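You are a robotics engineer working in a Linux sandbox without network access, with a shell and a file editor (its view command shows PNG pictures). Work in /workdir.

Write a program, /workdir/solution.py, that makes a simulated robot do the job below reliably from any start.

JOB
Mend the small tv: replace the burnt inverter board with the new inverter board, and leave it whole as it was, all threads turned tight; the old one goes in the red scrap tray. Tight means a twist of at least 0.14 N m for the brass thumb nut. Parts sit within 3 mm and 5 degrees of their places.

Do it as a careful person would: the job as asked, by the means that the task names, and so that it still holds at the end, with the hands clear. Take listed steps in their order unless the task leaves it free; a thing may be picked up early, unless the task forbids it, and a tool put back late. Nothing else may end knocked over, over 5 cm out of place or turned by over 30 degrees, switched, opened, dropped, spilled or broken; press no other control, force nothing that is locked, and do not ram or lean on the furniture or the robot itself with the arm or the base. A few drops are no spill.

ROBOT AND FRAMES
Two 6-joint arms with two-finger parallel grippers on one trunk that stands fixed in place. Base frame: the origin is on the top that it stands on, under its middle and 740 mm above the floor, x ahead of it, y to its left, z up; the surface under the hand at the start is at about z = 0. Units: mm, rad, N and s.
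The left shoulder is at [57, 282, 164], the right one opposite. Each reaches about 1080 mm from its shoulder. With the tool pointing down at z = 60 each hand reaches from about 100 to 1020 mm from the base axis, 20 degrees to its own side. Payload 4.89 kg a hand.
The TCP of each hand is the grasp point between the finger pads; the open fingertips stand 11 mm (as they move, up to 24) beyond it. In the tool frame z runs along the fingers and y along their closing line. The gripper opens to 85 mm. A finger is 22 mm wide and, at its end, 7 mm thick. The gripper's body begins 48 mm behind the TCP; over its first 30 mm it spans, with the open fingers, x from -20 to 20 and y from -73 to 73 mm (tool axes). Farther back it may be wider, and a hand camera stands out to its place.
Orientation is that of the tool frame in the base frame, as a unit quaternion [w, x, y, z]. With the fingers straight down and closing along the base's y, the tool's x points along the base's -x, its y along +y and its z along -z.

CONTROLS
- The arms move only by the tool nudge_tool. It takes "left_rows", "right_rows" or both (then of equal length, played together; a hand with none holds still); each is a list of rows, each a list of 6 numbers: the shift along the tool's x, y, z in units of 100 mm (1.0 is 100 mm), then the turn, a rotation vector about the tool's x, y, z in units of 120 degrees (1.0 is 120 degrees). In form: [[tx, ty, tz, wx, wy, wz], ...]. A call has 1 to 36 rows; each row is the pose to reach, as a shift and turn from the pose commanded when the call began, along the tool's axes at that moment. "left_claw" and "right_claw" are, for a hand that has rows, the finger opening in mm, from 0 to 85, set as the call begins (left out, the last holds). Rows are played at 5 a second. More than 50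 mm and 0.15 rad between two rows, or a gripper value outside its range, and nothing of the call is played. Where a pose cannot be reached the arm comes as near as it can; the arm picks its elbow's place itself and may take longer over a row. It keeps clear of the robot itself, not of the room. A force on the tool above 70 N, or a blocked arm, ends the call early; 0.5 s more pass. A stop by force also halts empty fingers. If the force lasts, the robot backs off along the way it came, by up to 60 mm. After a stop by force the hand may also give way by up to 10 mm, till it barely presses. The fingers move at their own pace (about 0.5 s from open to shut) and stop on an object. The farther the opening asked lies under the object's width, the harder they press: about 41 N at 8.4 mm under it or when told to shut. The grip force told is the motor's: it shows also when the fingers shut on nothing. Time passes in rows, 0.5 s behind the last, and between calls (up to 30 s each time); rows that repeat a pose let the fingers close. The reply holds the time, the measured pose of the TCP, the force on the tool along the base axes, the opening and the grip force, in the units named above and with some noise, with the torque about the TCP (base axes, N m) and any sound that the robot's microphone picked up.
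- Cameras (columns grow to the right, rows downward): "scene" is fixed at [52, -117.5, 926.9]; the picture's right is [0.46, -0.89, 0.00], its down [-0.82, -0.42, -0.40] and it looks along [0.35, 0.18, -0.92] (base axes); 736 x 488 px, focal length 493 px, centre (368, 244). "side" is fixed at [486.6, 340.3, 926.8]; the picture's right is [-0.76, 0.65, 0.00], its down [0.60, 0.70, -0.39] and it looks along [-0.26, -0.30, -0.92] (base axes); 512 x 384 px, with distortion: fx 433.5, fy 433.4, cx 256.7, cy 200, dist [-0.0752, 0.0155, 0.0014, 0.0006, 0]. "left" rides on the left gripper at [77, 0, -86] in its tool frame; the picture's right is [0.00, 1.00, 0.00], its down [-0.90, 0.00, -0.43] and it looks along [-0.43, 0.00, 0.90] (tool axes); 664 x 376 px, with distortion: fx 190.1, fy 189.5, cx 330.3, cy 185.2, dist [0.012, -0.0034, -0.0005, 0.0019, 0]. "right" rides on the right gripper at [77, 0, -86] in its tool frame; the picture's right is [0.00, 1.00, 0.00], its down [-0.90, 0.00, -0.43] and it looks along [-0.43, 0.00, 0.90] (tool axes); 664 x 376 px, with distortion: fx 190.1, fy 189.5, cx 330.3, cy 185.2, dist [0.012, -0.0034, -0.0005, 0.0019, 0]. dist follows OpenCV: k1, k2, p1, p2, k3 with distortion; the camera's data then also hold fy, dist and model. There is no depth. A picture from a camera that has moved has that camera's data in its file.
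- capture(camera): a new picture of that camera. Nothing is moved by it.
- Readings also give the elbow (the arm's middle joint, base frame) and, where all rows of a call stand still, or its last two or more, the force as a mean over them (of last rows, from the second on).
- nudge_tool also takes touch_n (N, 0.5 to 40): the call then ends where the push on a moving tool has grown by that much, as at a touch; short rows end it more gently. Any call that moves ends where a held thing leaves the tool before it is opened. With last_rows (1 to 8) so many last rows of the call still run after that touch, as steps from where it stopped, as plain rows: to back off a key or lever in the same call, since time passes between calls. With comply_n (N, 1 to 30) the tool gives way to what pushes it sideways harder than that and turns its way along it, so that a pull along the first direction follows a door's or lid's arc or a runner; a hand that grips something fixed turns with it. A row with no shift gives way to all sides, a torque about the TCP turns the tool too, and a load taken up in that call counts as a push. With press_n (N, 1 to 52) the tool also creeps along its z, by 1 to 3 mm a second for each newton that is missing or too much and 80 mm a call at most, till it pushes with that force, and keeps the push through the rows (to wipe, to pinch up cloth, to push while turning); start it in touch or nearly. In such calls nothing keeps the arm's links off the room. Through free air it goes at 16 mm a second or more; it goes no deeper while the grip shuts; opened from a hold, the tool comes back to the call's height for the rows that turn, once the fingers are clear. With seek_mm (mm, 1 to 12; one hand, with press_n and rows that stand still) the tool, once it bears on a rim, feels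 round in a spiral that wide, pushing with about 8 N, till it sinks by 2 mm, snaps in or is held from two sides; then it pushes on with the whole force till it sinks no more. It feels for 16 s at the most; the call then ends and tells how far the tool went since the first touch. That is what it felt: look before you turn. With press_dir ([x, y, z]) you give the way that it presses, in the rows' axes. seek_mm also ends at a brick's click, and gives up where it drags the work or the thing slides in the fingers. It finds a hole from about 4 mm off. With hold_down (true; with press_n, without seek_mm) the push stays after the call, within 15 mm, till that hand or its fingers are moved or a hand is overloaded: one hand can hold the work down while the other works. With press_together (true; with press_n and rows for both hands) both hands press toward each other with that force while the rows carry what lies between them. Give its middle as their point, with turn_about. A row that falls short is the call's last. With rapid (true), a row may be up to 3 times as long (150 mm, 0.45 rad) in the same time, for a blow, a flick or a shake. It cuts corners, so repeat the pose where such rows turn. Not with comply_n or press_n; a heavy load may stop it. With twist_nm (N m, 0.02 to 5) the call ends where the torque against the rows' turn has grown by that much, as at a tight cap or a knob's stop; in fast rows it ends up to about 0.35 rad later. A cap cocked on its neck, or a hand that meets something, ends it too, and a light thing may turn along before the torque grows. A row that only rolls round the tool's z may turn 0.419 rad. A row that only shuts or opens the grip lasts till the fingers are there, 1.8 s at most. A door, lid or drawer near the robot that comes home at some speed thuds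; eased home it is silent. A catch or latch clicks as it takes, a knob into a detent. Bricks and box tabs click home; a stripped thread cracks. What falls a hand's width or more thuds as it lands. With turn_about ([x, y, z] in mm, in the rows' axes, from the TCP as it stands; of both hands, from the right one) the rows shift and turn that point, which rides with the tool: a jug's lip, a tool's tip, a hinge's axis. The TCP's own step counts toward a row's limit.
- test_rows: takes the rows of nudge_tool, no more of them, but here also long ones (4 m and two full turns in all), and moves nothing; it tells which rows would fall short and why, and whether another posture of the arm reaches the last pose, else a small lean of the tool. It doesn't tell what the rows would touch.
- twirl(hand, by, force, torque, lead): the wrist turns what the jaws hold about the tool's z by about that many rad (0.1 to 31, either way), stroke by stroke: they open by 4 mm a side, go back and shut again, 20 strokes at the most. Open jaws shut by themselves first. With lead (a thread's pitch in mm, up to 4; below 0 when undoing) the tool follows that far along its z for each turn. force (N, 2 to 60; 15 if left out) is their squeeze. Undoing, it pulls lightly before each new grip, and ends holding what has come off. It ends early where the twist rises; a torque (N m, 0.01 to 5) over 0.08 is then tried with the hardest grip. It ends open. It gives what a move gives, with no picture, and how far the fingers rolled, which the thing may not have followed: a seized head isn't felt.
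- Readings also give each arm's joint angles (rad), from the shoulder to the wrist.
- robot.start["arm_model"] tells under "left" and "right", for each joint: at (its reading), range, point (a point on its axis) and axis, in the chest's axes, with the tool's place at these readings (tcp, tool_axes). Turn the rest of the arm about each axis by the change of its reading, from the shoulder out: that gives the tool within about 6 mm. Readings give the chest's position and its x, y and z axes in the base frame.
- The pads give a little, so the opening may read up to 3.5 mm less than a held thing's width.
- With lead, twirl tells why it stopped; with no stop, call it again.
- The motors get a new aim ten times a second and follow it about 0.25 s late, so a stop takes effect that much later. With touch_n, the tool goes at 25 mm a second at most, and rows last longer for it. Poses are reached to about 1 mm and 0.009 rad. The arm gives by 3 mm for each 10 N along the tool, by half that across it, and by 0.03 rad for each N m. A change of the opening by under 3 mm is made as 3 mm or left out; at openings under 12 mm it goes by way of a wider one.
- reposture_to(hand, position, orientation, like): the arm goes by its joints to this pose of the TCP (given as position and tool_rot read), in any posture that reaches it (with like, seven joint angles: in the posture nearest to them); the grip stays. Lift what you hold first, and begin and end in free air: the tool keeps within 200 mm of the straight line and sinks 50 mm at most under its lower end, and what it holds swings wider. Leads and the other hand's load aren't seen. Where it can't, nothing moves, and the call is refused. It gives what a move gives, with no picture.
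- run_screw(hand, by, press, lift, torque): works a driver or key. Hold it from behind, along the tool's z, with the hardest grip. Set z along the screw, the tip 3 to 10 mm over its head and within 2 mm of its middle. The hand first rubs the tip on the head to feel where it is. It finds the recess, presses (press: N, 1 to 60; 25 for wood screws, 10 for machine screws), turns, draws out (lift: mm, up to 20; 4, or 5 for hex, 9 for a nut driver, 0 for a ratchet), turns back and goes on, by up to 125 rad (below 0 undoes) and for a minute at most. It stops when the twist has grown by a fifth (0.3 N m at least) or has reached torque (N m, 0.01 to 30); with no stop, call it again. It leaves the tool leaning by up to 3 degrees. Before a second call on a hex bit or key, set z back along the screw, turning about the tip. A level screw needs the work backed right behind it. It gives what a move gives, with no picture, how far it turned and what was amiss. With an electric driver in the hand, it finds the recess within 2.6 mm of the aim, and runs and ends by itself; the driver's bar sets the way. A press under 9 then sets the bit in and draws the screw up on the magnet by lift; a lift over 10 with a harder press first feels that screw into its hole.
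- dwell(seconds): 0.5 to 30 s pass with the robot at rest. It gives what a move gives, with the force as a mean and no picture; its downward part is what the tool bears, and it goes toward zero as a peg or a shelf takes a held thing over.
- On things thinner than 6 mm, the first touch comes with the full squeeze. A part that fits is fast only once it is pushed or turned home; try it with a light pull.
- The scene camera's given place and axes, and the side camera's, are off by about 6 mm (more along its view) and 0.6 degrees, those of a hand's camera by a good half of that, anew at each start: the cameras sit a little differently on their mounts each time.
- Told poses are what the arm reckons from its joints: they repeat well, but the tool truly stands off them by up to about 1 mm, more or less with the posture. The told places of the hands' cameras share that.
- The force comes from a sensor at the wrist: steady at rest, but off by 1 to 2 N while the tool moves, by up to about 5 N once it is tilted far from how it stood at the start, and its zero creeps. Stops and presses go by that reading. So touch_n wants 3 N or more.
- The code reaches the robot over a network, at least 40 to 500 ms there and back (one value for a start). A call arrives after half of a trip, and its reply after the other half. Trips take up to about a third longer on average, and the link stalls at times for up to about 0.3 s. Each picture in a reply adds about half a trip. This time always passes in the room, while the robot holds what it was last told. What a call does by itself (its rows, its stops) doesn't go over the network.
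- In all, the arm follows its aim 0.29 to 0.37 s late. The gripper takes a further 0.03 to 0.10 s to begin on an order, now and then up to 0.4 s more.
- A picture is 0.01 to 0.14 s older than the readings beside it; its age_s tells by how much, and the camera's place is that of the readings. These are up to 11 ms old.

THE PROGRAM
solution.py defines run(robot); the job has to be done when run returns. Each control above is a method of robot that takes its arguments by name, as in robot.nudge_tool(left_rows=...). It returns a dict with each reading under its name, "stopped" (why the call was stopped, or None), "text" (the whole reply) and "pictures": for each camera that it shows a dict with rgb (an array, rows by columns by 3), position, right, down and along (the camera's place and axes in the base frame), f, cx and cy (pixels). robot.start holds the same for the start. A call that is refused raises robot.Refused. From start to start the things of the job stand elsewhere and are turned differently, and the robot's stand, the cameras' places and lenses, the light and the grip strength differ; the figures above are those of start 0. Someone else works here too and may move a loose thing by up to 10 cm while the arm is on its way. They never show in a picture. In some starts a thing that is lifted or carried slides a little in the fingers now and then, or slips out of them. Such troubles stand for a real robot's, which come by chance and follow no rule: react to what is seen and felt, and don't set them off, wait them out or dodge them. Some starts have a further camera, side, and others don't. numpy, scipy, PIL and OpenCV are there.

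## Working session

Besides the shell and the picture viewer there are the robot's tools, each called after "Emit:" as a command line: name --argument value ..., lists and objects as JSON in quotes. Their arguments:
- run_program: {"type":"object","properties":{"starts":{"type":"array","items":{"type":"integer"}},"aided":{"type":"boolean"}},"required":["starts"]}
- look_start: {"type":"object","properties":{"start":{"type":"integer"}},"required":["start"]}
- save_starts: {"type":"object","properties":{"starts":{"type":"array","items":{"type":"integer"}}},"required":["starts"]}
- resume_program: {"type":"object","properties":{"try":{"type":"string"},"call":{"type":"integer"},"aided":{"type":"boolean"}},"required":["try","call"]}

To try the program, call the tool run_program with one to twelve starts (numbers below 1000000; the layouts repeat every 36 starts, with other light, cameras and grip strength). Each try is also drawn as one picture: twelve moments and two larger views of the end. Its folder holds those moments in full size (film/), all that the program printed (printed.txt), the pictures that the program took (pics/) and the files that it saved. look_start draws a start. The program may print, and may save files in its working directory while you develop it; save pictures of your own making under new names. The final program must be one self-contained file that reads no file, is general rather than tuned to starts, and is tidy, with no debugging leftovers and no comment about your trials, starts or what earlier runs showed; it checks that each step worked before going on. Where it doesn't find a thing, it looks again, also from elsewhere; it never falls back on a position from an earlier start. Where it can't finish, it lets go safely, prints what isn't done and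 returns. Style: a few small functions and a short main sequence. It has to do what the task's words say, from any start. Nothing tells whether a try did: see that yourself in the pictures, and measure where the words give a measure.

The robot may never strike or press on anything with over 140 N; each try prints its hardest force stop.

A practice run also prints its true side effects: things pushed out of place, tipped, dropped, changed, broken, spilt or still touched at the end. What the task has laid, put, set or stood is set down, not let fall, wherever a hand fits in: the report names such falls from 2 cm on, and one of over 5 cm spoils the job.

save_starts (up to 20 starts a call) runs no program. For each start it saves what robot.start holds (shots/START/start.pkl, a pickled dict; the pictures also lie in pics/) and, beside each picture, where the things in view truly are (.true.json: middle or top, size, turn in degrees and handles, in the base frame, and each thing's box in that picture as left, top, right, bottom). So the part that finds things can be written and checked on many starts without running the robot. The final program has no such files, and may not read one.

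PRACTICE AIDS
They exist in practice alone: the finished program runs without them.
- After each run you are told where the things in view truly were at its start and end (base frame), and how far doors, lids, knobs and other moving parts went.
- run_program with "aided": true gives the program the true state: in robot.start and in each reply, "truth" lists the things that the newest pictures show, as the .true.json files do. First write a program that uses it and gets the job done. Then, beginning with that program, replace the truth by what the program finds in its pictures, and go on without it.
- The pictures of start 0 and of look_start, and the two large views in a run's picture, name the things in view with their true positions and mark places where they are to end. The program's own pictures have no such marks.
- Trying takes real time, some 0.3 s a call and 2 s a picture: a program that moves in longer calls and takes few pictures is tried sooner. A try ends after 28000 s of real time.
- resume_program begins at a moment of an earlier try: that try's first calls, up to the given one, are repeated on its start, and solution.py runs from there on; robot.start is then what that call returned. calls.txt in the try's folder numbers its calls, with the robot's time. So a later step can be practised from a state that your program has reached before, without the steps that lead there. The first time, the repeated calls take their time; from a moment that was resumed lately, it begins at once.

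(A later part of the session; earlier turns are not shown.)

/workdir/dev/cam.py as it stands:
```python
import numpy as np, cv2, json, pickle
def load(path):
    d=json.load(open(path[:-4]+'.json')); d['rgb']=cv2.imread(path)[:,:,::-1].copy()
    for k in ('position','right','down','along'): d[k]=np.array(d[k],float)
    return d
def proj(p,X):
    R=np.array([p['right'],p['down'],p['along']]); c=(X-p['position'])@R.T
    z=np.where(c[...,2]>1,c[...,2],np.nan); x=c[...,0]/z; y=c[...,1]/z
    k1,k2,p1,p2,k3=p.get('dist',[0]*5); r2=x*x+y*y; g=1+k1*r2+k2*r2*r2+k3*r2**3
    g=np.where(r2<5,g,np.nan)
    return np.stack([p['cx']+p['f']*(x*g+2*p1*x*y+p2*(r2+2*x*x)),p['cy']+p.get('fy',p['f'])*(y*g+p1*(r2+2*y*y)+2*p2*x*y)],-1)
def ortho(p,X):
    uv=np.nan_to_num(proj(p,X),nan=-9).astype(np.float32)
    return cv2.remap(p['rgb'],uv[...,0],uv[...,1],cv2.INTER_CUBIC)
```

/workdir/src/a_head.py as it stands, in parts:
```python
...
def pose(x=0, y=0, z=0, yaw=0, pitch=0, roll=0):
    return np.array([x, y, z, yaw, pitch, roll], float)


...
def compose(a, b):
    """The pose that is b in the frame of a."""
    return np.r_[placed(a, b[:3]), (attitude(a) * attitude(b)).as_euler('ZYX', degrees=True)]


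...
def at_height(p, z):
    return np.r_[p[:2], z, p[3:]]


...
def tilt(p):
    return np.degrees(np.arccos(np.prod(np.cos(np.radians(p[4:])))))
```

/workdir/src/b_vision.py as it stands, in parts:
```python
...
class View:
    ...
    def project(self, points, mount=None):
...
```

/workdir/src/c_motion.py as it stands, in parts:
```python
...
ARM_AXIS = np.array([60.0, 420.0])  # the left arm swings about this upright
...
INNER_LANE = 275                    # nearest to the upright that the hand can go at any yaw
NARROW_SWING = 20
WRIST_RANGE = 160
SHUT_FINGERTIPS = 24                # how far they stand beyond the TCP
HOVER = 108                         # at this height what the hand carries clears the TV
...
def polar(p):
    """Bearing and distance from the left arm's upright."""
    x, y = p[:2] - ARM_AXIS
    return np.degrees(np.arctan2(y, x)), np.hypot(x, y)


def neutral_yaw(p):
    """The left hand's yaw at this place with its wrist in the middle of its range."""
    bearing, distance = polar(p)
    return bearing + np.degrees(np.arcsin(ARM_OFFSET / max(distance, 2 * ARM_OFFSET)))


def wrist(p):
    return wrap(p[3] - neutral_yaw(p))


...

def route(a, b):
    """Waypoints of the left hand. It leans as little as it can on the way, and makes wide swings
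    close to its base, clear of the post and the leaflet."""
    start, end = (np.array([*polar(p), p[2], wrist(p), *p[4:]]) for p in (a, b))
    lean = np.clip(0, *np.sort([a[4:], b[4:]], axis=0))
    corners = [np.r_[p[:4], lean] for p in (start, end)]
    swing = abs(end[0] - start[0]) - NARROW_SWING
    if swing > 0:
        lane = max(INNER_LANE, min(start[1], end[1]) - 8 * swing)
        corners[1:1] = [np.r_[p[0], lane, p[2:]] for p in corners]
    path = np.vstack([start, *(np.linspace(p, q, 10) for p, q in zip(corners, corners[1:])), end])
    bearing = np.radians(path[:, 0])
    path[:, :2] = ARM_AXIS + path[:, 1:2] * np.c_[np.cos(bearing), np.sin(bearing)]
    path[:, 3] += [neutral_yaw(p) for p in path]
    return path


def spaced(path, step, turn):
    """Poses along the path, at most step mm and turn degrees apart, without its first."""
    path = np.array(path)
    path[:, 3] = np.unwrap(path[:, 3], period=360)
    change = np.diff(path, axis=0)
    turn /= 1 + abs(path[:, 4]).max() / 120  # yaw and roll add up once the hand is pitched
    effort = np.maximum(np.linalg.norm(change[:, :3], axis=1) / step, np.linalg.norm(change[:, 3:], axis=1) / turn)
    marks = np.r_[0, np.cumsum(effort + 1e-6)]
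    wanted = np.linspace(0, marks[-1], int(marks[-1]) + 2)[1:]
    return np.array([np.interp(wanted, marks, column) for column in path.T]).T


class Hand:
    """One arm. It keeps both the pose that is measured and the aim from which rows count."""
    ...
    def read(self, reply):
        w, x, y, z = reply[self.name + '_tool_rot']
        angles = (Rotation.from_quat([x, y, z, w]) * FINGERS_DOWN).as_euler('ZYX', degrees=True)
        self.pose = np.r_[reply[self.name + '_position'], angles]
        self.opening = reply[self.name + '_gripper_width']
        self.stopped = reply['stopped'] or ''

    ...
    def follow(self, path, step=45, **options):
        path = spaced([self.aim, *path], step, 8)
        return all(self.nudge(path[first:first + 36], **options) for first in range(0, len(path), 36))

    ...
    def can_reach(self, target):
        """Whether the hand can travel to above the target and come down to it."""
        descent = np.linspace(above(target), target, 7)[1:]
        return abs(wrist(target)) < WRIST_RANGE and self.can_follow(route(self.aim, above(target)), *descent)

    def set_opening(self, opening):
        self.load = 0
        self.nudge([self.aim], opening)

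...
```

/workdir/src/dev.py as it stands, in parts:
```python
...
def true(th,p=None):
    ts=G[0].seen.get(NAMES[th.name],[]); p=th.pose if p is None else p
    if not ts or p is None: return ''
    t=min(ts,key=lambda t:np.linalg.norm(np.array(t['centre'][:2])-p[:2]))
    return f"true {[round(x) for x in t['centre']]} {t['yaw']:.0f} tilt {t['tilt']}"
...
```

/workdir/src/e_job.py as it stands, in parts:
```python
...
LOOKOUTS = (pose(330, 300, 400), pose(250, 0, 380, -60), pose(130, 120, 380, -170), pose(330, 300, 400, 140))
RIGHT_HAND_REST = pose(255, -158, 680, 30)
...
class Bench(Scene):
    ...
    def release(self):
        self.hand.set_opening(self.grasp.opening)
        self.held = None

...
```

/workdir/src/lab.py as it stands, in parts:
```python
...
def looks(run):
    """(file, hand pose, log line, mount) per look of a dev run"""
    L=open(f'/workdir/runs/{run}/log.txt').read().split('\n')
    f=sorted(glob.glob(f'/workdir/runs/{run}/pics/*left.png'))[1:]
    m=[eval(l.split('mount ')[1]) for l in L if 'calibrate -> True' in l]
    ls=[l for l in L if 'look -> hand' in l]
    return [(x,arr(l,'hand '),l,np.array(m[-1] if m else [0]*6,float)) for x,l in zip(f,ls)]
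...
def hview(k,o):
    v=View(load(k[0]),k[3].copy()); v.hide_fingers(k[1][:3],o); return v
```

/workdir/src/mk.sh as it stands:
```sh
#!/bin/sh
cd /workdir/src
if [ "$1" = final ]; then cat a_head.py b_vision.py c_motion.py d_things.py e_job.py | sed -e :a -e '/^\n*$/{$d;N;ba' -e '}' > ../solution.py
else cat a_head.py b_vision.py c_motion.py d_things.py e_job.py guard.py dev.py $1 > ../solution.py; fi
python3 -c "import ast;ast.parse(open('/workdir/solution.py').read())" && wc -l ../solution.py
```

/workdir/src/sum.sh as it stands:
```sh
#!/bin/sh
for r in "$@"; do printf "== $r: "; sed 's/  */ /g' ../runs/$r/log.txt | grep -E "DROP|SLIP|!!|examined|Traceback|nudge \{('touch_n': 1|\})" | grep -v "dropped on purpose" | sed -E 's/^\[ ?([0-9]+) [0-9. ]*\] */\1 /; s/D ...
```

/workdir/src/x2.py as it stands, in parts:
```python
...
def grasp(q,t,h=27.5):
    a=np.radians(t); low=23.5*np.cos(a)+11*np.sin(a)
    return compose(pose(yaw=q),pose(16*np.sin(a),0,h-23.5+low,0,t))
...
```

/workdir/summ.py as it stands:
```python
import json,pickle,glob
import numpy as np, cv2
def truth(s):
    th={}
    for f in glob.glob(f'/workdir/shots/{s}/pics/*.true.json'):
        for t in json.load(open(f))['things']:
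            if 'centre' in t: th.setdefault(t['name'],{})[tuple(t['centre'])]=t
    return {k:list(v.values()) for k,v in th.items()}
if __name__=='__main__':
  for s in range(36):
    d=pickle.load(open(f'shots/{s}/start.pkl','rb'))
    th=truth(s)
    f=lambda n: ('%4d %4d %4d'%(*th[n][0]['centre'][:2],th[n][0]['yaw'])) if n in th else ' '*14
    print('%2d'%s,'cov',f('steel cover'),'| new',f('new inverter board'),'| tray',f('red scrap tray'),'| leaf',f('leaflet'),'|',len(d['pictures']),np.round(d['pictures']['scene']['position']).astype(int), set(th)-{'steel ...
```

```bash
cd /workdir; python3 - <<'EOF'
import json,glob,numpy as np
rows=[]
for s in range(36):
    seen={}
    for f in glob.glob(f'shots/{s}/pics/*.true.json'):
        d=json.load(open(f))
        d=d if isinstance(d,list) else d.get('things',d)
        for t in d:
            if 'centre' in t: seen[t['name']]=t
    n=seen.get('new inverter board'); tv=seen.get('steel cover'); tr=seen.get('red scrap tray')
    f=lambda t:'-' if t is None else f"({t['centre'][0]:.0f},{t['centre'][1]:.0f}) y{t['yaw']:.0f} r{np.hypot(t['centre'][0]-60,t['centre'][1]-420):.0f}"
    print(s,'new',f(n),'| stack',f(tv),'| tray',f(tr))
EOF
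```

```text
0 new (108,137) y31 r287 | stack (270,-47) y-98 r512 | tray (386,283) y88 r354
1 new (225,151) y98 r316 | stack (200,-219) y-87 r654 | tray (400,263) y-80 r374
2 new (138,198) y117 r235 | stack (250,-179) y-34 r628 | tray (402,168) y-88 r425
3 new (323,279) y158 r298 | stack (190,-138) y-90 r573 | tray (498,232) y-98 r477
4 new (-46,160) y73 r281 | stack (142,3) y-95 r425 | tray (277,360) y-98 r225
5 new (-83,266) y-21 r210 | stack (150,-105) y-80 r533 | tray (227,224) y-66 r257
6 new (154,212) y-43 r228 | stack (199,-178) y-66 r614 | tray (384,269) y-90 r357
7 new (192,216) y96 r243 | stack (245,-79) y-124 r532 | tray (355,275) y120 r329
8 new (110,88) y0 r336 | stack (156,-137) y-95 r565 | tray (350,248) y-115 r337
9 new (44,247) y-112 r174 | stack (165,-135) y-76 r565 | tray -
10 new (240,173) y107 r306 | stack (179,-116) y-73 r549 | tray (405,236) y-111 r391
11 new (127,170) y34 r259 | stack (236,-241) y-21 r684 | tray (366,186) y-36 r385
12 new (79,131) y45 r290 | stack (239,-145) y-107 r593 | tray (343,169) y-112 r378
13 new (145,147) y-177 r286 | stack (217,-107) y-116 r550 | tray (350,236) y-60 r343
14 new (133,105) y154 r323 | stack (218,-187) y-71 r627 | tray (418,238) y-63 r402
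15 new (152,229) y-17 r212 | stack (240,-120) y-137 r569 | tray (363,243) y-73 r351
16 new (157,120) y138 r315 | stack (229,-160) y-92 r604 | tray (408,188) y-114 r418
17 new (0,178) y-82 r249 | stack (164,-142) y-96 r572 | tray (251,168) y13 r316
18 new (42,199) y-169 r222 | stack (154,-147) y-100 r575 | tray (257,249) y-101 r261
19 new (129,153) y-51 r276 | stack (240,-135) y-127 r583 | tray (434,232) y-91 r419
20 new (187,432) y52 r128 | stack (270,-25) y-29 r492 | tray (416,415) y-97 r356
21 new (144,291) y6 r154 | stack (229,-152) y-44 r596 | tray (424,225) y-89 r413
22 new (116,146) y95 r280 | stack (204,-167) y-106 r604 | tray (366,147) y-72 r410
23 new (145,284) y-12 r160 | stack (241,47) y-98 r415 | tray (322,456) y-63 r264
24 new (44,85) y179 r335 | stack (190,-92) y-87 r528 | tray (332,243) y-96 r325
25 new (170,206) y-167 r241 | stack (195,-128) y-90 r564 | tray (392,251) y-92 r373
26 new (94,189) y106 r233 | stack (253,-78) y-138 r534 | tray (364,286) y-124 r332
27 new (235,118) y156 r349 | stack (248,-195) y-60 r643 | tray -
28 new (161,253) y131 r195 | stack (251,-136) y-130 r588 | tray (514,210) y-106 r500
29 new (164,79) y50 r357 | stack (219,-232) y-84 r671 | tray (421,243) y-79 r402
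30 new (319,151) y-168 r373 | stack (237,-121) y-76 r569 | tray -
31 new (123,149) y78 r278 | stack (238,-155) y-63 r602 | tray (386,226) y-83 r379
32 new (70,245) y-126 r175 | stack (167,-137) y-72 r567 | tray -
33 new (141,191) y14 r243 | stack (259,-204) y-50 r655 | tray (371,161) y120 r405
34 new (132,121) y61 r308 | stack (226,-220) y-105 r661 | tray (471,166) y0 r483
35 new (184,102) y-168 r341 | stack (222,-171) y-95 r613 | tray (390,229) y-118 r381
```

```bash
cd /workdir/runs/025_start168/pics; python3 - <<'EOF'
import cv2,numpy as np
a=[cv2.imread(f) for f in ('132_left.png','141_left.png','000_scene.png','000_side.png')]
a=[cv2.resize(x,(664,376)) if i<2 else cv2.resize(x,(664,460)) for i,x in enumerate(a)]
cv2.imwrite('/workdir/pics/z.png',np.vstack([np.hstack(a[:2]),np.hstack(a[2:])]))
EOF
```

```text
(no output)
```

View /workdir/pics/z.png

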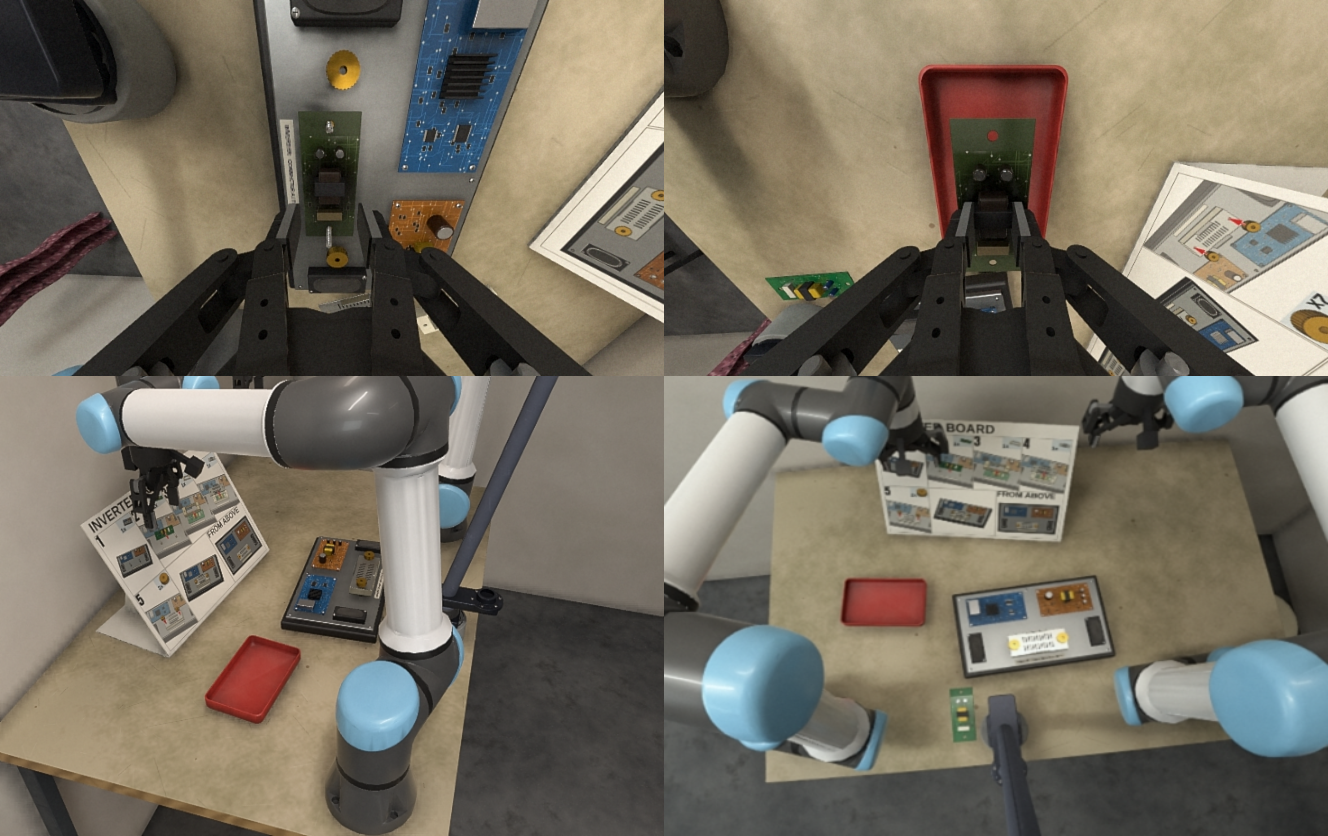

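```bash
cd /workdir/src; cat > t32.py <<'EOF'
exec(open('lab.py').read())
L=looks('025_start168')
ims=[]
for k in L:
    if np.hypot(*k[1][:2])<230 and k[1][2]<180:
        v=hview(k,40); px=v.project(np.array([0,0,40.]))
        if 60<px[0]<600 and 40<px[1]<260: ims.append((k,v))
print(len(ims))
out=[]
for k,v in ims[::max(1,len(ims)//4)][:4]:
    im=v.picture['rgb'][:,:,::-1].copy()
    im=np.uint8(255*(im/255)**0.6)
    for r,z,c in ((40,0,(0,0,255)),(50,0,(0,255,0)),(40,80,(255,0,0)),(40,120,(0,255,255))):
        t=np.linspace(0,6.283,40); px=v.project(np.c_[r*np.cos(t),r*np.sin(t),0*t+z])
        for q in px: cv2.circle(im,tuple(np.int32(q).tolist()),1,c,-1)
    out.append(im); print(k[1])
while len(out)<4: out.append(out[0]*0)
cv2.imwrite('/workdir/pics/z.png',np.vstack([np.hstack(out[:2]),np.hstack(out[2:])]))
EOF
python3 t32.py
```

```text
14
[190.1 -83.4 129.7  73.5   0.1   0.1]
[186.7 -40.4 107.9 -86.4  -0.1  -0.1]
[ 43.4  86.2 107.8 179.5   0.3  -0.5]
[ 40.7 131.1 108.1 172.4  -0.2  -0.1]
```

View /workdir/pics/z.png

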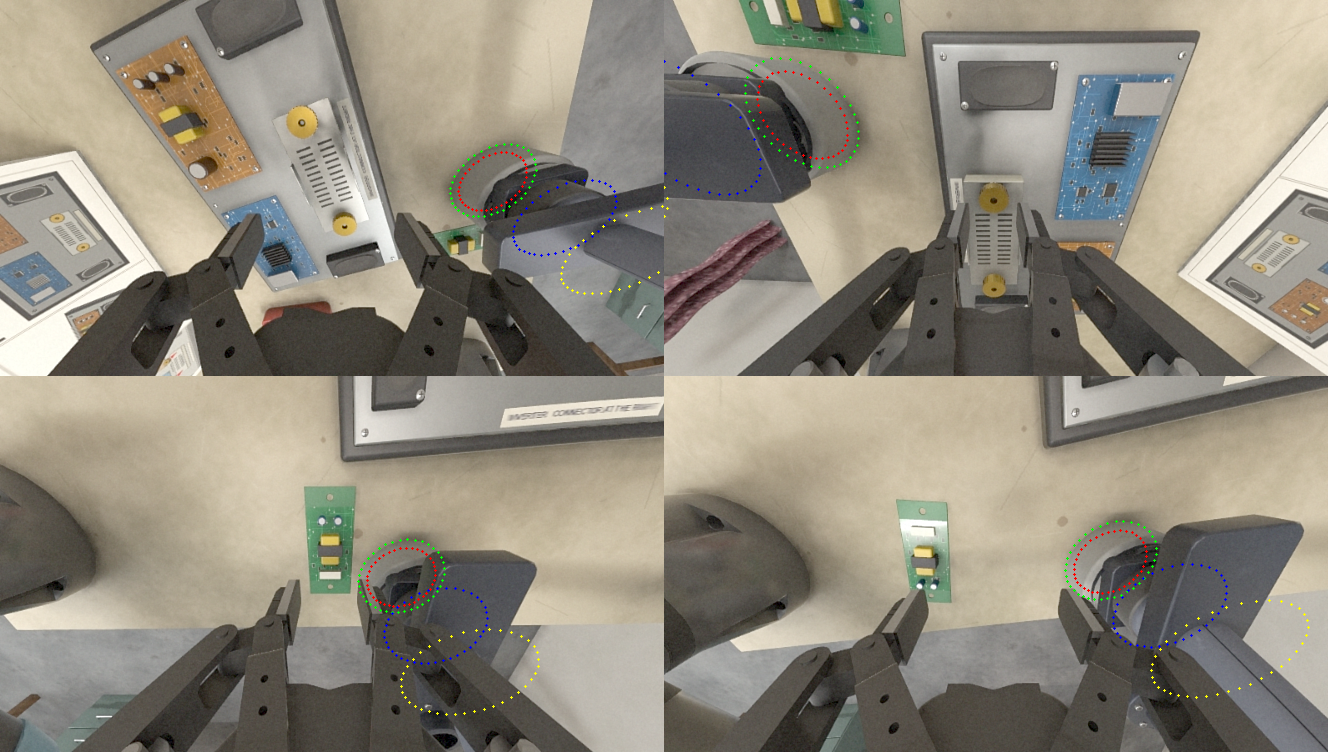

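```bash
cd /workdir/src; python3 - <<'EOF'
p='c_motion.py'; s=open(p).read()
def rep(a,b):
    global s
    assert s.count(a)==1,(s.count(a),a)
    s=s.replace(a,b)
a=s.index("def route(a, b):"); b=s.index("def spaced(")
s=s[:a]+'''def route(a, b):
    """Waypoints of the left hand. It leans only where it has to, makes wide swings close to its base,
    clear of the leaflet, and goes round the post."""
    start, end = (np.array([*polar(p), p[2], wrist(p), *p[4:]]) for p in (a, b))
    lean = np.clip(0, *np.sort([a[4:], b[4:]], axis=0))
    swing = abs(end[0] - start[0]) - NARROW_SWING
    lane = max(INNER_LANE, min(start[1], end[1]) - 8 * swing)

    def leaving(p):
        out = max(p[1], INNER_LANE) if swing > 0 or abs(p[4:] - lean).max() > 5 else p[1]
        return [p, np.r_[p[0], out, p[2:]], *(np.r_[p[0], r, p[2:4], lean] for r in (out, lane if swing > 0 else out))]

    corners = leaving(start) + leaving(end)[::-1]
    path = np.vstack([np.linspace(p, q, 10) for p, q in zip(corners, corners[1:])])
    bearing = np.radians(path[:, 0])
    path[:, :2] = ARM_AXIS + path[:, 1:2] * np.c_[np.cos(bearing), np.sin(bearing)]
    path[:, 3] += [neutral_yaw(p) for p in path]
    from_post = path[1:-1, :2] - POST
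    path[1:-1, :2] = POST + from_post * np.maximum(1, POST_BERTH / np.linalg.norm(from_post, axis=1, keepdims=True))
    return path


'''+s[b:]
rep("NARROW_SWING = 20\nWRIST_RANGE = 160\n","""POST = np.array([10.0, 0.0])        # the robot's post, between its arms
POST_BERTH = 135                    # at this distance a carried plate clears it at any yaw
NARROW_SWING = 20
WRIST_RANGE = 160
""")
open(p,'w').write(s)
p='e_job.py'; s=open(p).read()
rep("self.hand.set_opening(self.grasp.opening)\n","self.hand.set_opening(self.grasp.opening + max(self.hand.opening - self.grasp.width, 0))\n")
open(p,'w').write(s)
EOF
grep -n "low\[2:-2" c_motion.py
cat > dev6.py <<'EOF'
# practice only: which grasps reach a board that lies near the left base
def steps(b):
    def survey():
        right=Hand(b.robot,'right')
        for hand,p in ((b.hand,at_height(b.hand.aim,420)),(right,at_height(right.aim,450)),(b.hand,LOOKOUTS[0]),(right,RIGHT_HAND_REST),(b.hand,pose(330,300,108))):
            hand.follow([p])
        Hand.can_reach=_reach
        for r in (110,128,150,175,205):
            for bearing in (-120,-85,-50,-15,20):
                row=[]
                for rel in (0,30,60,90,120,150):
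                    t=np.radians(bearing); p=pose(60+r*np.cos(t),420+r*np.sin(t),0,bearing+rel)
                    gs=[g for g in b.new.grasps if abs(wrist(compose(p,g.hand)))<130 and (r>190 or tilt(g.hand)>5)]
                    g=next((g for g in gs if b.hand.can_reach(compose(p,g.hand))),None)
                    row.append('   --   ' if g is None else f'{tilt(g.hand):2.0f}/{wrist(compose(p,g.hand)):5.0f}')
                print(r,bearing,' '.join(row))
    return [('survey',survey)]
EOF
./mk.sh dev6.py
```

```text
131:            low[2:-2, 2] -= dip(path[2:-2, :3])
1261 ../solution.py
```

Emit:
run_program --starts '[164]'

```text
start 164: the program ran to its end; ended at 195 s after 806 calls; force stops 0; side effects: none; picture: runs/026_start164/film.png
truly, at the start (base frame, mm): small television middle [294.0, 19.0, 32.0], turned -29.0 degrees; new inverter board middle [187.0, 432.0, 7.0], turned 52.0 degrees; insulating frame middle [270.0, -25.0, 46.0], turned -29.0 degrees; steel cover middle [270.0, -25.0, 59.0], turned -29.0 degrees; brass thumb nut middle [224.0, 0.0, 61.0], turned -29.0 degrees; brass thumb nut middle [315.0, -50.0, 61.0], turned -29.0 degrees; burnt inverter board middle [270.0, -25.0, 44.0], turned -29.0 degrees; red scrap tray top [416.0, 415.0, 4.0], turned -97.0 degrees; leaflet middle [623.0, 101.0, 133.0], turned -87.0 degrees; red scrap tray middle [416.0, 415.0, 13.0], turned -97.0 degrees
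truly, at the end (base frame, mm): small television middle [294.0, 19.0, 32.0], turned -29.0 degrees; new inverter board middle [187.0, 432.0, 7.0], turned 52.0 degrees; insulating frame middle [270.0, -25.0, 46.0], turned -29.0 degrees; steel cover middle [270.0, -25.0, 59.0], turned -29.0 degrees; brass thumb nut middle [224.0, 0.0, 61.0], turned -29.0 degrees; brass thumb nut middle [315.0, -50.0, 61.0], turned -29.0 degrees; red scrap tray top [416.0, 415.0, 4.0], turned -97.0 degrees; red scrap tray middle [416.0, 415.0, 13.0], turned -97.0 degrees; leaflet middle [623.0, 101.0, 133.0], turned -87.0 degrees
110 -120    --       --    48/  -57    --       --    48/  -57
110 -85 48/  -30    --       --    48/  -30    --       --   
110 -50 48/  -30    --       --    48/  -30    --       --   
110 -15 48/  -30    --       --    48/  -30    --       --   
110 20 48/  -30    --       --    48/  -30    --       --   
128 -120 35/  -30    --    35/  -58 35/  -30    --    35/  -58
128 -85 35/  -30 48/   -2 35/  -58 35/  -30 48/   -2 35/  -58
128 -50 35/  -30 48/   -2 35/  -58 35/  -30 48/   -2 35/  -58
128 -15 35/  -30 48/   -2 35/  -58 35/  -30 48/   -2 35/  -58
128 20 35/  -30 48/   -2 35/  -58 35/  -30 48/   -2 35/  -58
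150 -120 20/  -30 35/   -2 35/  -58 20/  -30 35/  -87 35/  -58
150 -85 20/  -30 35/   -2 35/  -58 20/  -30 35/  -87 35/  -58
150 -50 20/  -30 35/   -2 35/  -58 20/  -30 35/  -87 35/  -58
150 -15 20/  -30 35/   -2 35/  -58 20/  -30 35/  -87 35/  -58
150 20 20/  -30 35/   -2 35/  -58 20/  -30 35/  -87 35/  -58
175 -120 20/  -30 35/  -87 20/  -59 20/  -30 35/  -87 20/  -59
175 -85 20/  -30 35/   -1 20/  -59 20/  -30 35/  -87 20/  -59
175 -50 20/  -30 35/   -1 20/  -59 20/  -30 35/  -87 20/  -59
175 -15 20/  -30 35/   -1 20/  -59 20/  -30 35/  -87 20/  -59
175 20 20/  -30 35/   -1 20/  -59 20/  -30 35/  -87 20/  -59
205 -120 20/  -30 20/   -1 20/   29 20/  -30 20/  -89 20/  -59
205 -85 20/  -30 20/   -1 20/   29 20/  -30 20/  -89 20/  -59
205 -50 20/  -30 20/   -1 20/   29 20/  -30 20/  -89 20/  -59
205 -15 20/  -30 20/   -1 20/   29 20/  -30 20/  -89 20/  -59
205 20 20/  -30 20/   -1 20/   29 20/  -30 20/  -89 20/  -59
The TV is mended.
clock 194.6 real 325
```

```bash
cd /workdir/src; ./mk.sh
```

```text
1244 ../solution.py
```

Emit:
run_program --starts '[200,201,203,204,189,212,208,185,184,188]' --aided true

```text
start 200: the program ran to its end; ended at 660 s after 183 calls; force stops 0; side effects: none; picture: runs/027_start200/film.png
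truly, at the start (base frame, mm): small television middle [294.0, 19.0, 32.0], turned -29.0 degrees; new inverter board middle [187.0, 432.0, 7.0], turned 52.0 degrees; insulating frame middle [270.0, -25.0, 46.0], turned -29.0 degrees; steel cover middle [270.0, -25.0, 59.0], turned -29.0 degrees; brass thumb nut middle [224.0, 0.0, 61.0], turned -29.0 degrees; brass thumb nut middle [315.0, -50.0, 61.0], turned -29.0 degrees; burnt inverter board middle [270.0, -25.0, 44.0], turned -29.0 degrees; red scrap tray top [416.0, 415.0, 4.0], turned -97.0 degrees; leaflet middle [623.0, 101.0, 133.0], turned -87.0 degrees; red scrap tray middle [416.0, 415.0, 13.0], turned -97.0 degrees
truly, at the end (base frame, mm): small television middle [293.0, 19.0, 32.0], turned -29.0 degrees; new inverter board middle [179.0, 438.0, 7.0], turned 52.0 degrees; insulating frame middle [254.0, -262.0, 8.0], turned 26.0 degrees; steel cover middle [222.0, -145.0, 6.0], turned -62.0 degrees; brass thumb nut middle [195.0, 28.0, 37.0], turned -29.0 degrees; brass thumb nut middle [353.0, -61.0, 37.0], turned -31.0 degrees; burnt inverter board middle [416.0, 415.0, 11.0], turned -97.0 degrees; red scrap tray top [416.0, 415.0, 4.0], turned -97.0 degrees; red scrap tray middle [416.0, 415.0, 13.0], turned -97.0 degrees
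Stopped: the new board is out of reach. Not done: mounting the new board; mounting the insulating frame; mounting the steel cover; fastening a thumb nut; fastening a thumb nut.
clock 660.0 real 804

start 201: the program ran to its end; ended at 1171 s after 273 calls; force stops 0; side effects: none; picture: runs/027_start201/film.png
truly, at the start (base frame, mm): small television middle [263.0, -116.0, 32.0], turned -44.0 degrees; new inverter board middle [144.0, 291.0, 7.0], turned 6.0 degrees; insulating frame middle [229.0, -152.0, 46.0], turned -44.0 degrees; steel cover middle [229.0, -152.0, 59.0], turned -44.0 degrees; brass thumb nut middle [191.0, -116.0, 61.0], turned -44.0 degrees; brass thumb nut middle [266.0, -188.0, 61.0], turned -44.0 degrees; burnt inverter board middle [229.0, -152.0, 44.0], turned -44.0 degrees; red scrap tray top [424.0, 225.0, 4.0], turned -89.0 degrees; leaflet middle [604.0, 16.0, 133.0], turned -90.0 degrees; red scrap tray middle [424.0, 225.0, 13.0], turned -89.0 degrees
truly, at the end (base frame, mm): small television middle [262.0, -116.0, 32.0], turned -44.0 degrees; new inverter board middle [228.0, -152.0, 44.0], turned -44.0 degrees; insulating frame middle [227.0, -152.0, 46.0], turned -44.0 degrees; steel cover middle [227.0, -152.0, 59.0], turned -44.0 degrees; brass thumb nut middle [190.0, -115.0, 61.0], turned -110.0 degrees; brass thumb nut middle [265.0, -188.0, 61.0], turned -88.0 degrees; burnt inverter board middle [424.0, 225.0, 11.0], turned -89.0 degrees; red scrap tray top [424.0, 225.0, 4.0], turned -89.0 degrees; leaflet middle [604.0, 16.0, 133.0], turned -90.0 degrees
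The TV is mended.
clock 1171.2 real 1180

start 203: the program ran to its end; ended at 1132 s after 267 calls; force stops 0; side effects: none; picture: runs/027_start203/film.png
truly, at the start (base frame, mm): small television middle [291.0, 40.0, 32.0], turned -98.0 degrees; new inverter board middle [145.0, 284.0, 7.0], turned -12.0 degrees; insulating frame middle [241.0, 47.0, 46.0], turned -98.0 degrees; steel cover middle [241.0, 47.0, 59.0], turned -98.0 degrees; brass thumb nut middle [249.0, 99.0, 61.0], turned -98.0 degrees; brass thumb nut middle [234.0, -4.0, 61.0], turned -98.0 degrees; burnt inverter board middle [241.0, 47.0, 44.0], turned -98.0 degrees; red scrap tray top [322.0, 456.0, 4.0], turned -63.0 degrees; leaflet middle [577.0, 34.0, 133.0], turned -94.0 degrees; red scrap tray middle [322.0, 456.0, 13.0], turned -63.0 degrees
truly, at the end (base frame, mm): small television middle [288.0, 42.0, 32.0], turned -98.0 degrees; new inverter board middle [238.0, 50.0, 44.0], turned -98.0 degrees; insulating frame middle [238.0, 49.0, 46.0], turned -98.0 degrees; steel cover middle [238.0, 49.0, 59.0], turned -99.0 degrees; brass thumb nut middle [246.0, 101.0, 61.0], turned -135.0 degrees; brass thumb nut middle [231.0, -2.0, 61.0], turned -139.0 degrees; burnt inverter board middle [322.0, 456.0, 11.0], turned 117.0 degrees; red scrap tray top [322.0, 456.0, 4.0], turned -63.0 degrees; leaflet middle [577.0, 34.0, 133.0], turned -94.0 degrees
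The TV is mended.
clock 1132.1 real 1190

start 204: the program ran to its end; ended at 1169 s after 270 calls; force stops 0; side effects: none; picture: runs/027_start204/film.png
truly, at the start (base frame, mm): small television middle [240.0, -89.0, 32.0], turned -87.0 degrees; new inverter board middle [44.0, 85.0, 7.0], turned 180.0 degrees; insulating frame middle [190.0, -92.0, 46.0], turned -87.0 degrees; steel cover middle [190.0, -92.0, 59.0], turned -87.0 degrees; brass thumb nut middle [187.0, -40.0, 61.0], turned -87.0 degrees; brass thumb nut middle [193.0, -144.0, 61.0], turned -87.0 degrees; burnt inverter board middle [190.0, -92.0, 44.0], turned -87.0 degrees; red scrap tray top [331.0, 243.0, 4.0], turned -96.0 degrees; leaflet middle [586.0, 10.0, 133.0], turned -99.0 degrees; red scrap tray middle [331.0, 243.0, 13.0], turned -96.0 degrees
truly, at the end (base frame, mm): small television middle [238.0, -88.0, 32.0], turned -87.0 degrees; new inverter board middle [188.0, -90.0, 44.0], turned -87.0 degrees; insulating frame middle [188.0, -91.0, 46.0], turned -87.0 degrees; steel cover middle [188.0, -90.0, 59.0], turned -87.0 degrees; brass thumb nut middle [185.0, -38.0, 61.0], turned 52.0 degrees; brass thumb nut middle [191.0, -142.0, 61.0], turned 53.0 degrees; burnt inverter board middle [332.0, 242.0, 11.0], turned -96.0 degrees; red scrap tray top [331.0, 243.0, 4.0], turned -96.0 degrees; leaflet middle [586.0, 10.0, 133.0], turned -99.0 degrees
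The TV is mended.
clock 1169.2 real 1237

start 189: the program ran to its end; ended at 1246 s after 268 calls; force stops 0; side effects: none; picture: runs/027_start189/film.png
truly, at the start (base frame, mm): small television middle [214.0, -123.0, 32.0], turned -76.0 degrees; new inverter board middle [44.0, 247.0, 7.0], turned -112.0 degrees; insulating frame middle [165.0, -135.0, 46.0], turned -76.0 degrees; steel cover middle [165.0, -135.0, 59.0], turned -76.0 degrees; brass thumb nut middle [153.0, -85.0, 61.0], turned -76.0 degrees; brass thumb nut middle [177.0, -186.0, 61.0], turned -76.0 degrees; burnt inverter board middle [165.0, -135.0, 44.0], turned -76.0 degrees; red scrap tray top [280.0, 243.0, 4.0], turned -90.0 degrees; leaflet middle [478.0, -14.0, 133.0], turned -93.0 degrees
truly, at the end (base frame, mm): small television middle [213.0, -122.0, 32.0], turned -77.0 degrees; new inverter board middle [165.0, -134.0, 44.0], turned -77.0 degrees; insulating frame middle [164.0, -134.0, 46.0], turned -77.0 degrees; steel cover middle [164.0, -133.0, 59.0], turned -77.0 degrees; brass thumb nut middle [152.0, -83.0, 61.0], turned -116.0 degrees; brass thumb nut middle [176.0, -184.0, 61.0], turned -117.0 degrees; burnt inverter board middle [280.0, 242.0, 11.0], turned -90.0 degrees; red scrap tray top [280.0, 243.0, 4.0], turned -90.0 degrees; leaflet middle [478.0, -14.0, 133.0], turned -93.0 degrees
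The TV is mended.
clock 1245.4 real 1162

start 212: the program ran to its end; ended at 1203 s after 291 calls; force stops 0; side effects: none; picture: runs/027_start212/film.png
truly, at the start (base frame, mm): small television middle [215.0, -121.0, 32.0], turned -72.0 degrees; new inverter board middle [70.0, 245.0, 7.0], turned -126.0 degrees; insulating frame middle [167.0, -137.0, 46.0], turned -72.0 degrees; steel cover middle [167.0, -137.0, 59.0], turned -72.0 degrees; brass thumb nut middle [151.0, -87.0, 61.0], turned -72.0 degrees; brass thumb nut middle [183.0, -186.0, 61.0], turned -72.0 degrees; burnt inverter board middle [167.0, -137.0, 44.0], turned -72.0 degrees; red scrap tray top [285.0, 268.0, 4.0], turned -83.0 degrees; leaflet middle [506.0, -97.0, 133.0], turned -90.0 degrees; red scrap tray middle [285.0, 268.0, 13.0], turned -83.0 degrees
truly, at the end (base frame, mm): small television middle [212.0, -120.0, 32.0], turned -73.0 degrees; new inverter board middle [164.0, -135.0, 44.0], turned -73.0 degrees; insulating frame middle [164.0, -135.0, 46.0], turned -73.0 degrees; steel cover middle [164.0, -134.0, 59.0], turned -73.0 degrees; brass thumb nut middle [149.0, -85.0, 61.0], turned -110.0 degrees; brass thumb nut middle [179.0, -184.0, 61.0], turned -112.0 degrees; burnt inverter board middle [285.0, 268.0, 11.0], turned -83.0 degrees; red scrap tray top [285.0, 268.0, 4.0], turned -83.0 degrees; leaflet middle [506.0, -97.0, 133.0], turned -90.0 degrees
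The TV is mended.
clock 1202.9 real 1201

start 208: the program ran to its end; ended at 1145 s after 267 calls; force stops 0; side effects: none; picture: runs/027_start208/film.png
truly, at the start (base frame, mm): small television middle [290.0, -168.0, 32.0], turned -130.0 degrees; new inverter board middle [161.0, 253.0, 7.0], turned 131.0 degrees; insulating frame middle [251.0, -136.0, 46.0], turned -130.0 degrees; steel cover middle [251.0, -136.0, 59.0], turned -130.0 degrees; brass thumb nut middle [284.0, -96.0, 61.0], turned -130.0 degrees; brass thumb nut middle [218.0, -176.0, 61.0], turned -130.0 degrees; burnt inverter board middle [251.0, -136.0, 44.0], turned -130.0 degrees; red scrap tray top [514.0, 210.0, 4.0], turned -106.0 degrees; leaflet middle [619.0, -136.0, 133.0], turned -89.0 degrees; red scrap tray middle [514.0, 210.0, 13.0], turned -106.0 degrees
truly, at the end (base frame, mm): small television middle [288.0, -167.0, 32.0], turned -130.0 degrees; new inverter board middle [250.0, -135.0, 44.0], turned -130.0 degrees; insulating frame middle [250.0, -135.0, 46.0], turned -130.0 degrees; steel cover middle [250.0, -135.0, 59.0], turned -130.0 degrees; brass thumb nut middle [283.0, -95.0, 61.0], turned -170.0 degrees; brass thumb nut middle [217.0, -175.0, 61.0], turned 172.0 degrees; burnt inverter board middle [514.0, 210.0, 11.0], turned 74.0 degrees; red scrap tray top [514.0, 210.0, 4.0], turned -106.0 degrees; leaflet middle [619.0, -136.0, 133.0], turned -89.0 degrees
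The TV is mended.
clock 1144.6 real 1141

start 185: the program ran to its end; ended at 1299 s after 271 calls; force stops 0; side effects: none; picture: runs/027_start185/film.png
truly, at the start (base frame, mm): small television middle [200.0, -96.0, 32.0], turned -80.0 degrees; new inverter board middle [-83.0, 266.0, 7.0], turned -21.0 degrees; insulating frame middle [150.0, -105.0, 46.0], turned -80.0 degrees; steel cover middle [150.0, -105.0, 59.0], turned -80.0 degrees; brass thumb nut middle [141.0, -53.0, 61.0], turned -80.0 degrees; brass thumb nut middle [160.0, -156.0, 61.0], turned -80.0 degrees; burnt inverter board middle [150.0, -105.0, 44.0], turned -80.0 degrees; red scrap tray top [227.0, 224.0, 4.0], turned -66.0 degrees; leaflet middle [468.0, 65.0, 133.0], turned -90.0 degrees; red scrap tray middle [227.0, 224.0, 13.0], turned -66.0 degrees
truly, at the end (base frame, mm): small television middle [197.0, -94.0, 32.0], turned -80.0 degrees; new inverter board middle [148.0, -103.0, 44.0], turned -80.0 degrees; insulating frame middle [148.0, -103.0, 46.0], turned -80.0 degrees; steel cover middle [148.0, -103.0, 59.0], turned -80.0 degrees; brass thumb nut middle [139.0, -51.0, 61.0], turned -173.0 degrees; brass thumb nut middle [157.0, -154.0, 61.0], turned -136.0 degrees; burnt inverter board middle [226.0, 224.0, 11.0], turned 113.0 degrees; red scrap tray top [227.0, 224.0, 4.0], turned -66.0 degrees; leaflet middle [468.0, 65.0, 133.0], turned -90.0 degrees
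The TV is mended.
clock 1299.1 real 1262

start 184: the program ran to its end; ended at 1217 s after 254 calls; force stops 0; side effects: none; picture: runs/027_start184/film.png
truly, at the start (base frame, mm): small television middle [192.0, -2.0, 32.0], turned -95.0 degrees; new inverter board middle [-46.0, 160.0, 7.0], turned 73.0 degrees; insulating frame middle [142.0, 3.0, 46.0], turned -95.0 degrees; steel cover middle [142.0, 3.0, 59.0], turned -95.0 degrees; brass thumb nut middle [147.0, 55.0, 61.0], turned -95.0 degrees; brass thumb nut middle [138.0, -49.0, 61.0], turned -95.0 degrees; red scrap tray top [277.0, 360.0, 4.0], turned -98.0 degrees; leaflet middle [469.0, 131.0, 133.0], turned -88.0 degrees; red scrap tray middle [277.0, 360.0, 13.0], turned -98.0 degrees
truly, at the end (base frame, mm): small television middle [189.0, 1.0, 32.0], turned -96.0 degrees; new inverter board middle [140.0, 5.0, 44.0], turned -96.0 degrees; insulating frame middle [140.0, 5.0, 46.0], turned -96.0 degrees; steel cover middle [138.0, 6.0, 59.0], turned -96.0 degrees; brass thumb nut middle [145.0, 58.0, 61.0], turned 168.0 degrees; brass thumb nut middle [134.0, -46.0, 61.0], turned -13.0 degrees; burnt inverter board middle [295.0, 340.0, 11.0], turned -97.0 degrees; red scrap tray top [277.0, 360.0, 4.0], turned -98.0 degrees; leaflet middle [469.0, 131.0, 133.0], turned -88.0 degrees
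The TV is mended.
clock 1216.5 real 1186

start 188: the program ran to its end; ended at 1353 s after 290 calls; force stops 0; side effects: none; picture: runs/027_start188/film.png
truly, at the start (base frame, mm): small television middle [206.0, -142.0, 32.0], turned -95.0 degrees; new inverter board middle [110.0, 87.0, 7.0], turned 0.0 degrees; insulating frame middle [156.0, -137.0, 46.0], turned -95.0 degrees; steel cover middle [156.0, -137.0, 59.0], turned -95.0 degrees; brass thumb nut middle [161.0, -85.0, 61.0], turned -95.0 degrees; brass thumb nut middle [152.0, -189.0, 61.0], turned -95.0 degrees; red scrap tray top [350.0, 248.0, 4.0], turned -115.0 degrees; leaflet middle [522.0, -119.0, 133.0], turned -104.0 degrees; red scrap tray middle [350.0, 248.0, 13.0], turned -115.0 degrees
truly, at the end (base frame, mm): small television middle [205.0, -140.0, 32.0], turned -96.0 degrees; new inverter board middle [155.0, -135.0, 44.0], turned -96.0 degrees; insulating frame middle [156.0, -135.0, 46.0], turned -96.0 degrees; steel cover middle [156.0, -135.0, 59.0], turned -96.0 degrees; brass thumb nut middle [161.0, -83.0, 61.0], turned 45.0 degrees; brass thumb nut middle [150.0, -186.0, 61.0], turned 3.0 degrees; burnt inverter board middle [350.0, 248.0, 11.0], turned 65.0 degrees; red scrap tray top [350.0, 248.0, 4.0], turned -115.0 degrees; leaflet middle [522.0, -119.0, 133.0], turned -104.0 degrees
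The TV is mended.
clock 1352.9 real 1263
```

```bash
cd /workdir/src; ./sum.sh $(cd ../runs; ls -d 027*); grep -n -A60 "bring new board" ../runs/027_start200/log.txt | grep -v "X no reach" | cut -c1-330 | head -30; grep -E "come_down_on|twirl|seen_as_before -> TV|tighten|unscrew" ../runs/027_start184/log.txt | sed 's/  */ /g' | cut -c1-190 | awk 'NR>0' | grep -B2 -A1 twirl
```

```text
== 027_start184: 
== 027_start185: 
== 027_start188: 135 !new board did not come up with the fingers;150 ex z7 t0;
== 027_start189: 
== 027_start200: 154 !new board did not come up with the fingers;169 ex z7 t0;182 !! choose_grasp DeadEnd the new board is out of reach;
== 027_start201: 
== 027_start203: 
== 027_start204: 141 SLIP;141 !part slipped out of the fingers;156 ex z7 t0;
== 027_start208: 
== 027_start212: 196 SLIP;196 !part slipped out of the fingers;211 ex z6 t0;
104:[130  590.5] bring new board[188.1 429.7   0.   52.6   0.    0. ] on_studs 
116-[147  590.5]   choose_grasp -> G[ -0.  -11.9  26.9 -90.   48.    0. ] aside
117-[147  590.5]   pick new board[188.1 429.7   0.   52.6   0.    0. ] G[ -0.  -11.9  26.9 -90.   48.    0. ] 
118-[149  603.7]     look -> hand [197.7 423.  108.  -37.5  48.   -0.1] open 36.7
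119-[149  603.7]     seen_as_before -> new board [188.3 431.1   0.   52.8   0.    0. ] agree [0.66] true [187, 432, 7] 52 tilt 0
120-[151  610.4]     come_down_on -> 1.2 at [197.2 424.3  28.1 -37.7  48.3  -0.3]
121-[152  611.5]     grip -> 32 31.9
122-[154  615.5]     !! pick Trouble the new board did not come up with the fingers
123-[154  615.5] recover new board[188.3 431.1   0.   52.8   0.    0. ] 
124-[157  617.8]   look -> hand [197.1 424.1 108.1 -37.5  48.    0.2] open 45.1
125-[157  617.8]   seen_as_before -> TV None true [293, 19, 32] -29 tilt 0
126-[157  617.8]   find new board[188.3 431.1   0.   52.8   0.    0. ] 
127-[160  629.0]     look -> hand [349.  447.7 169.6  31.6  -0.    0.1] open 85.1
128-[163  637.5]     look -> hand [346.5 463.7 107.8  34.6   0.4  -0.1] open 85.1
129-[166  641.6]     look -> hand [346.5 463.5 107.4 154.6  -0.1   0.1] open 85.1
130-[169  648.6]     look -> hand [346.5 463.  108.  -85.4   0.1  -0.2] open 85.1
131-[169  648.6]     examined -> new board [180.1 437.1  -1.6  52.2  -0.   -1. ] agree [0.5, 0.72, 0.83] true [179, 438, 7] 52 tilt 0
132:[169  648.6] bring new board[180.1 437.1  -1.6  52.2  -0.   -1. ] on_studs 
145-[182  648.6]   !! choose_grasp DeadEnd the new board is out of reach
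[ 41 85.6] come_down_on -> 0.1 at [147.3 53.8 80.9 -95.2 -0.1 0.1]
[ 41 85.6] unscrew 
[ 42 152.1] twirl -> {'by': -20, 'lead': -0.8, 'force': 35} rolled 15.882 at [146.9 54.5 83.1 94. -0.8 -0.5] open 34.3 
[ 43 229.8] twirl -> {'by': -20, 'lead': -0.8, 'force': 35} rolled 15.708 at [146.8 54.7 85. 94. -0.9 -0.4] open 34.3 
[ 44 261.2] twirl -> {'by': -20, 'lead': -0.8, 'force': 35} rolled 6.283 at [146.7 54.9 91.1 93.9 -1. -0. ] open 21.9 it has come off its thread and is still held
[ 50 265.7] seen_as_before -> TV [141.3 3.3 0. -95.4 0. 0. ] agree [0.87] true [191, -1, 32] -95 tilt 0
--
[ 61 286.2] come_down_on -> 0.1 at [136.5 -49.1 80.1 -95.5 0. 0.2]
[ 61 286.2] unscrew 
[ 62 352.8] twirl -> {'by': -20, 'lead': -0.8, 'force': 35} rolled 15.708 at [136.7 -48.7 83.1 84.9 0.2 -0.1] open 33.2 
[ 63 426.9] twirl -> {'by': -20, 'lead': -0.8, 'force': 35} rolled 15.708 at [135.9 -47.9 84.5 84.6 0.4 -0.9] open 34.3 
[ 64 473.4] twirl -> {'by': -20, 'lead': -0.8, 'force': 35} rolled 9.425 at [136.1 -47.6 91.2 84.4 -0.1 -0.6] open 22.4 it has come off its thread and is still held
[ 70 478.0] seen_as_before -> TV [141.2 3.8 0. -95.8 0. 0. ] agree [0.71] true [191, -1, 32] -96 tilt 0
--
[210 844.6] seen_as_before -> TV [140.6 4. 0. -95.6 0. 0. ] agree [0.92] true [190, -1, 32] -96 tilt 0
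[212 848.4] come_down_on -> 0.2 at [145.9 56.2 87.6 -95.6 0. 0. ]
[214 909.8] twirl -> {'by': 16, 'lead': 0.8, 'force': 25, 'torque': 0.25} rolled 16.005 at [ 146.1 56.2 84.4 -112.8 -0.6 0. ] open 34.3 
[216 973.0] twirl -> {'by': 16, 'lead': 0.8, 'force': 25, 'torque': 0.25} rolled 16.005 at [ 145.9 56.5 82.2 -129.4 -0.7 -0.7] open 34.3 
[218 1009.5] twirl -> {'by': 16, 'lead': 0.8, 'force': 25, 'torque': 0.25} rolled 6.737 at [ 145.9 57. 81.4 -132. -1. -0.6] open 34.3 the twist at the wrist rose to the torque asked for
[228 1027.1] come_down_on -> 0.1 at [141.1 -86.3 55.9 -95.3 0.2 -0.1]
--
[241 1041.9] seen_as_before -> TV [140.3 4.7 0. -95.8 0. 0. ] agree [0.97] true [190, 0, 32] -96 tilt 0
[243 1045.7] come_down_on -> 0.1 at [135.3 -46.8 86.6 -95.7 0.3 0.2]
[245 1108.3] twirl -> {'by': 16, 'lead': 0.8, 'force': 25, 'torque': 0.25} rolled 16.005 at [ 135.1 -46.1 85.8 -112.8 0.1 0.7] open 34.3 
[247 1170.2] twirl -> {'by': 16, 'lead': 0.8, 'force': 25, 'torque': 0.25} rolled 16.005 at [ 134.2 -46.4 82.4 -129.2 0.5 1.1] open 34.3 
[249 1207.8] twirl -> {'by': 16, 'lead': 0.8, 'force': 25, 'torque': 0.25} rolled 6.912 at [ 133.9 -46. 81.5 -133.3 0.9 0.9] open 34.3 the twist at the wrist rose to the torque asked for
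```

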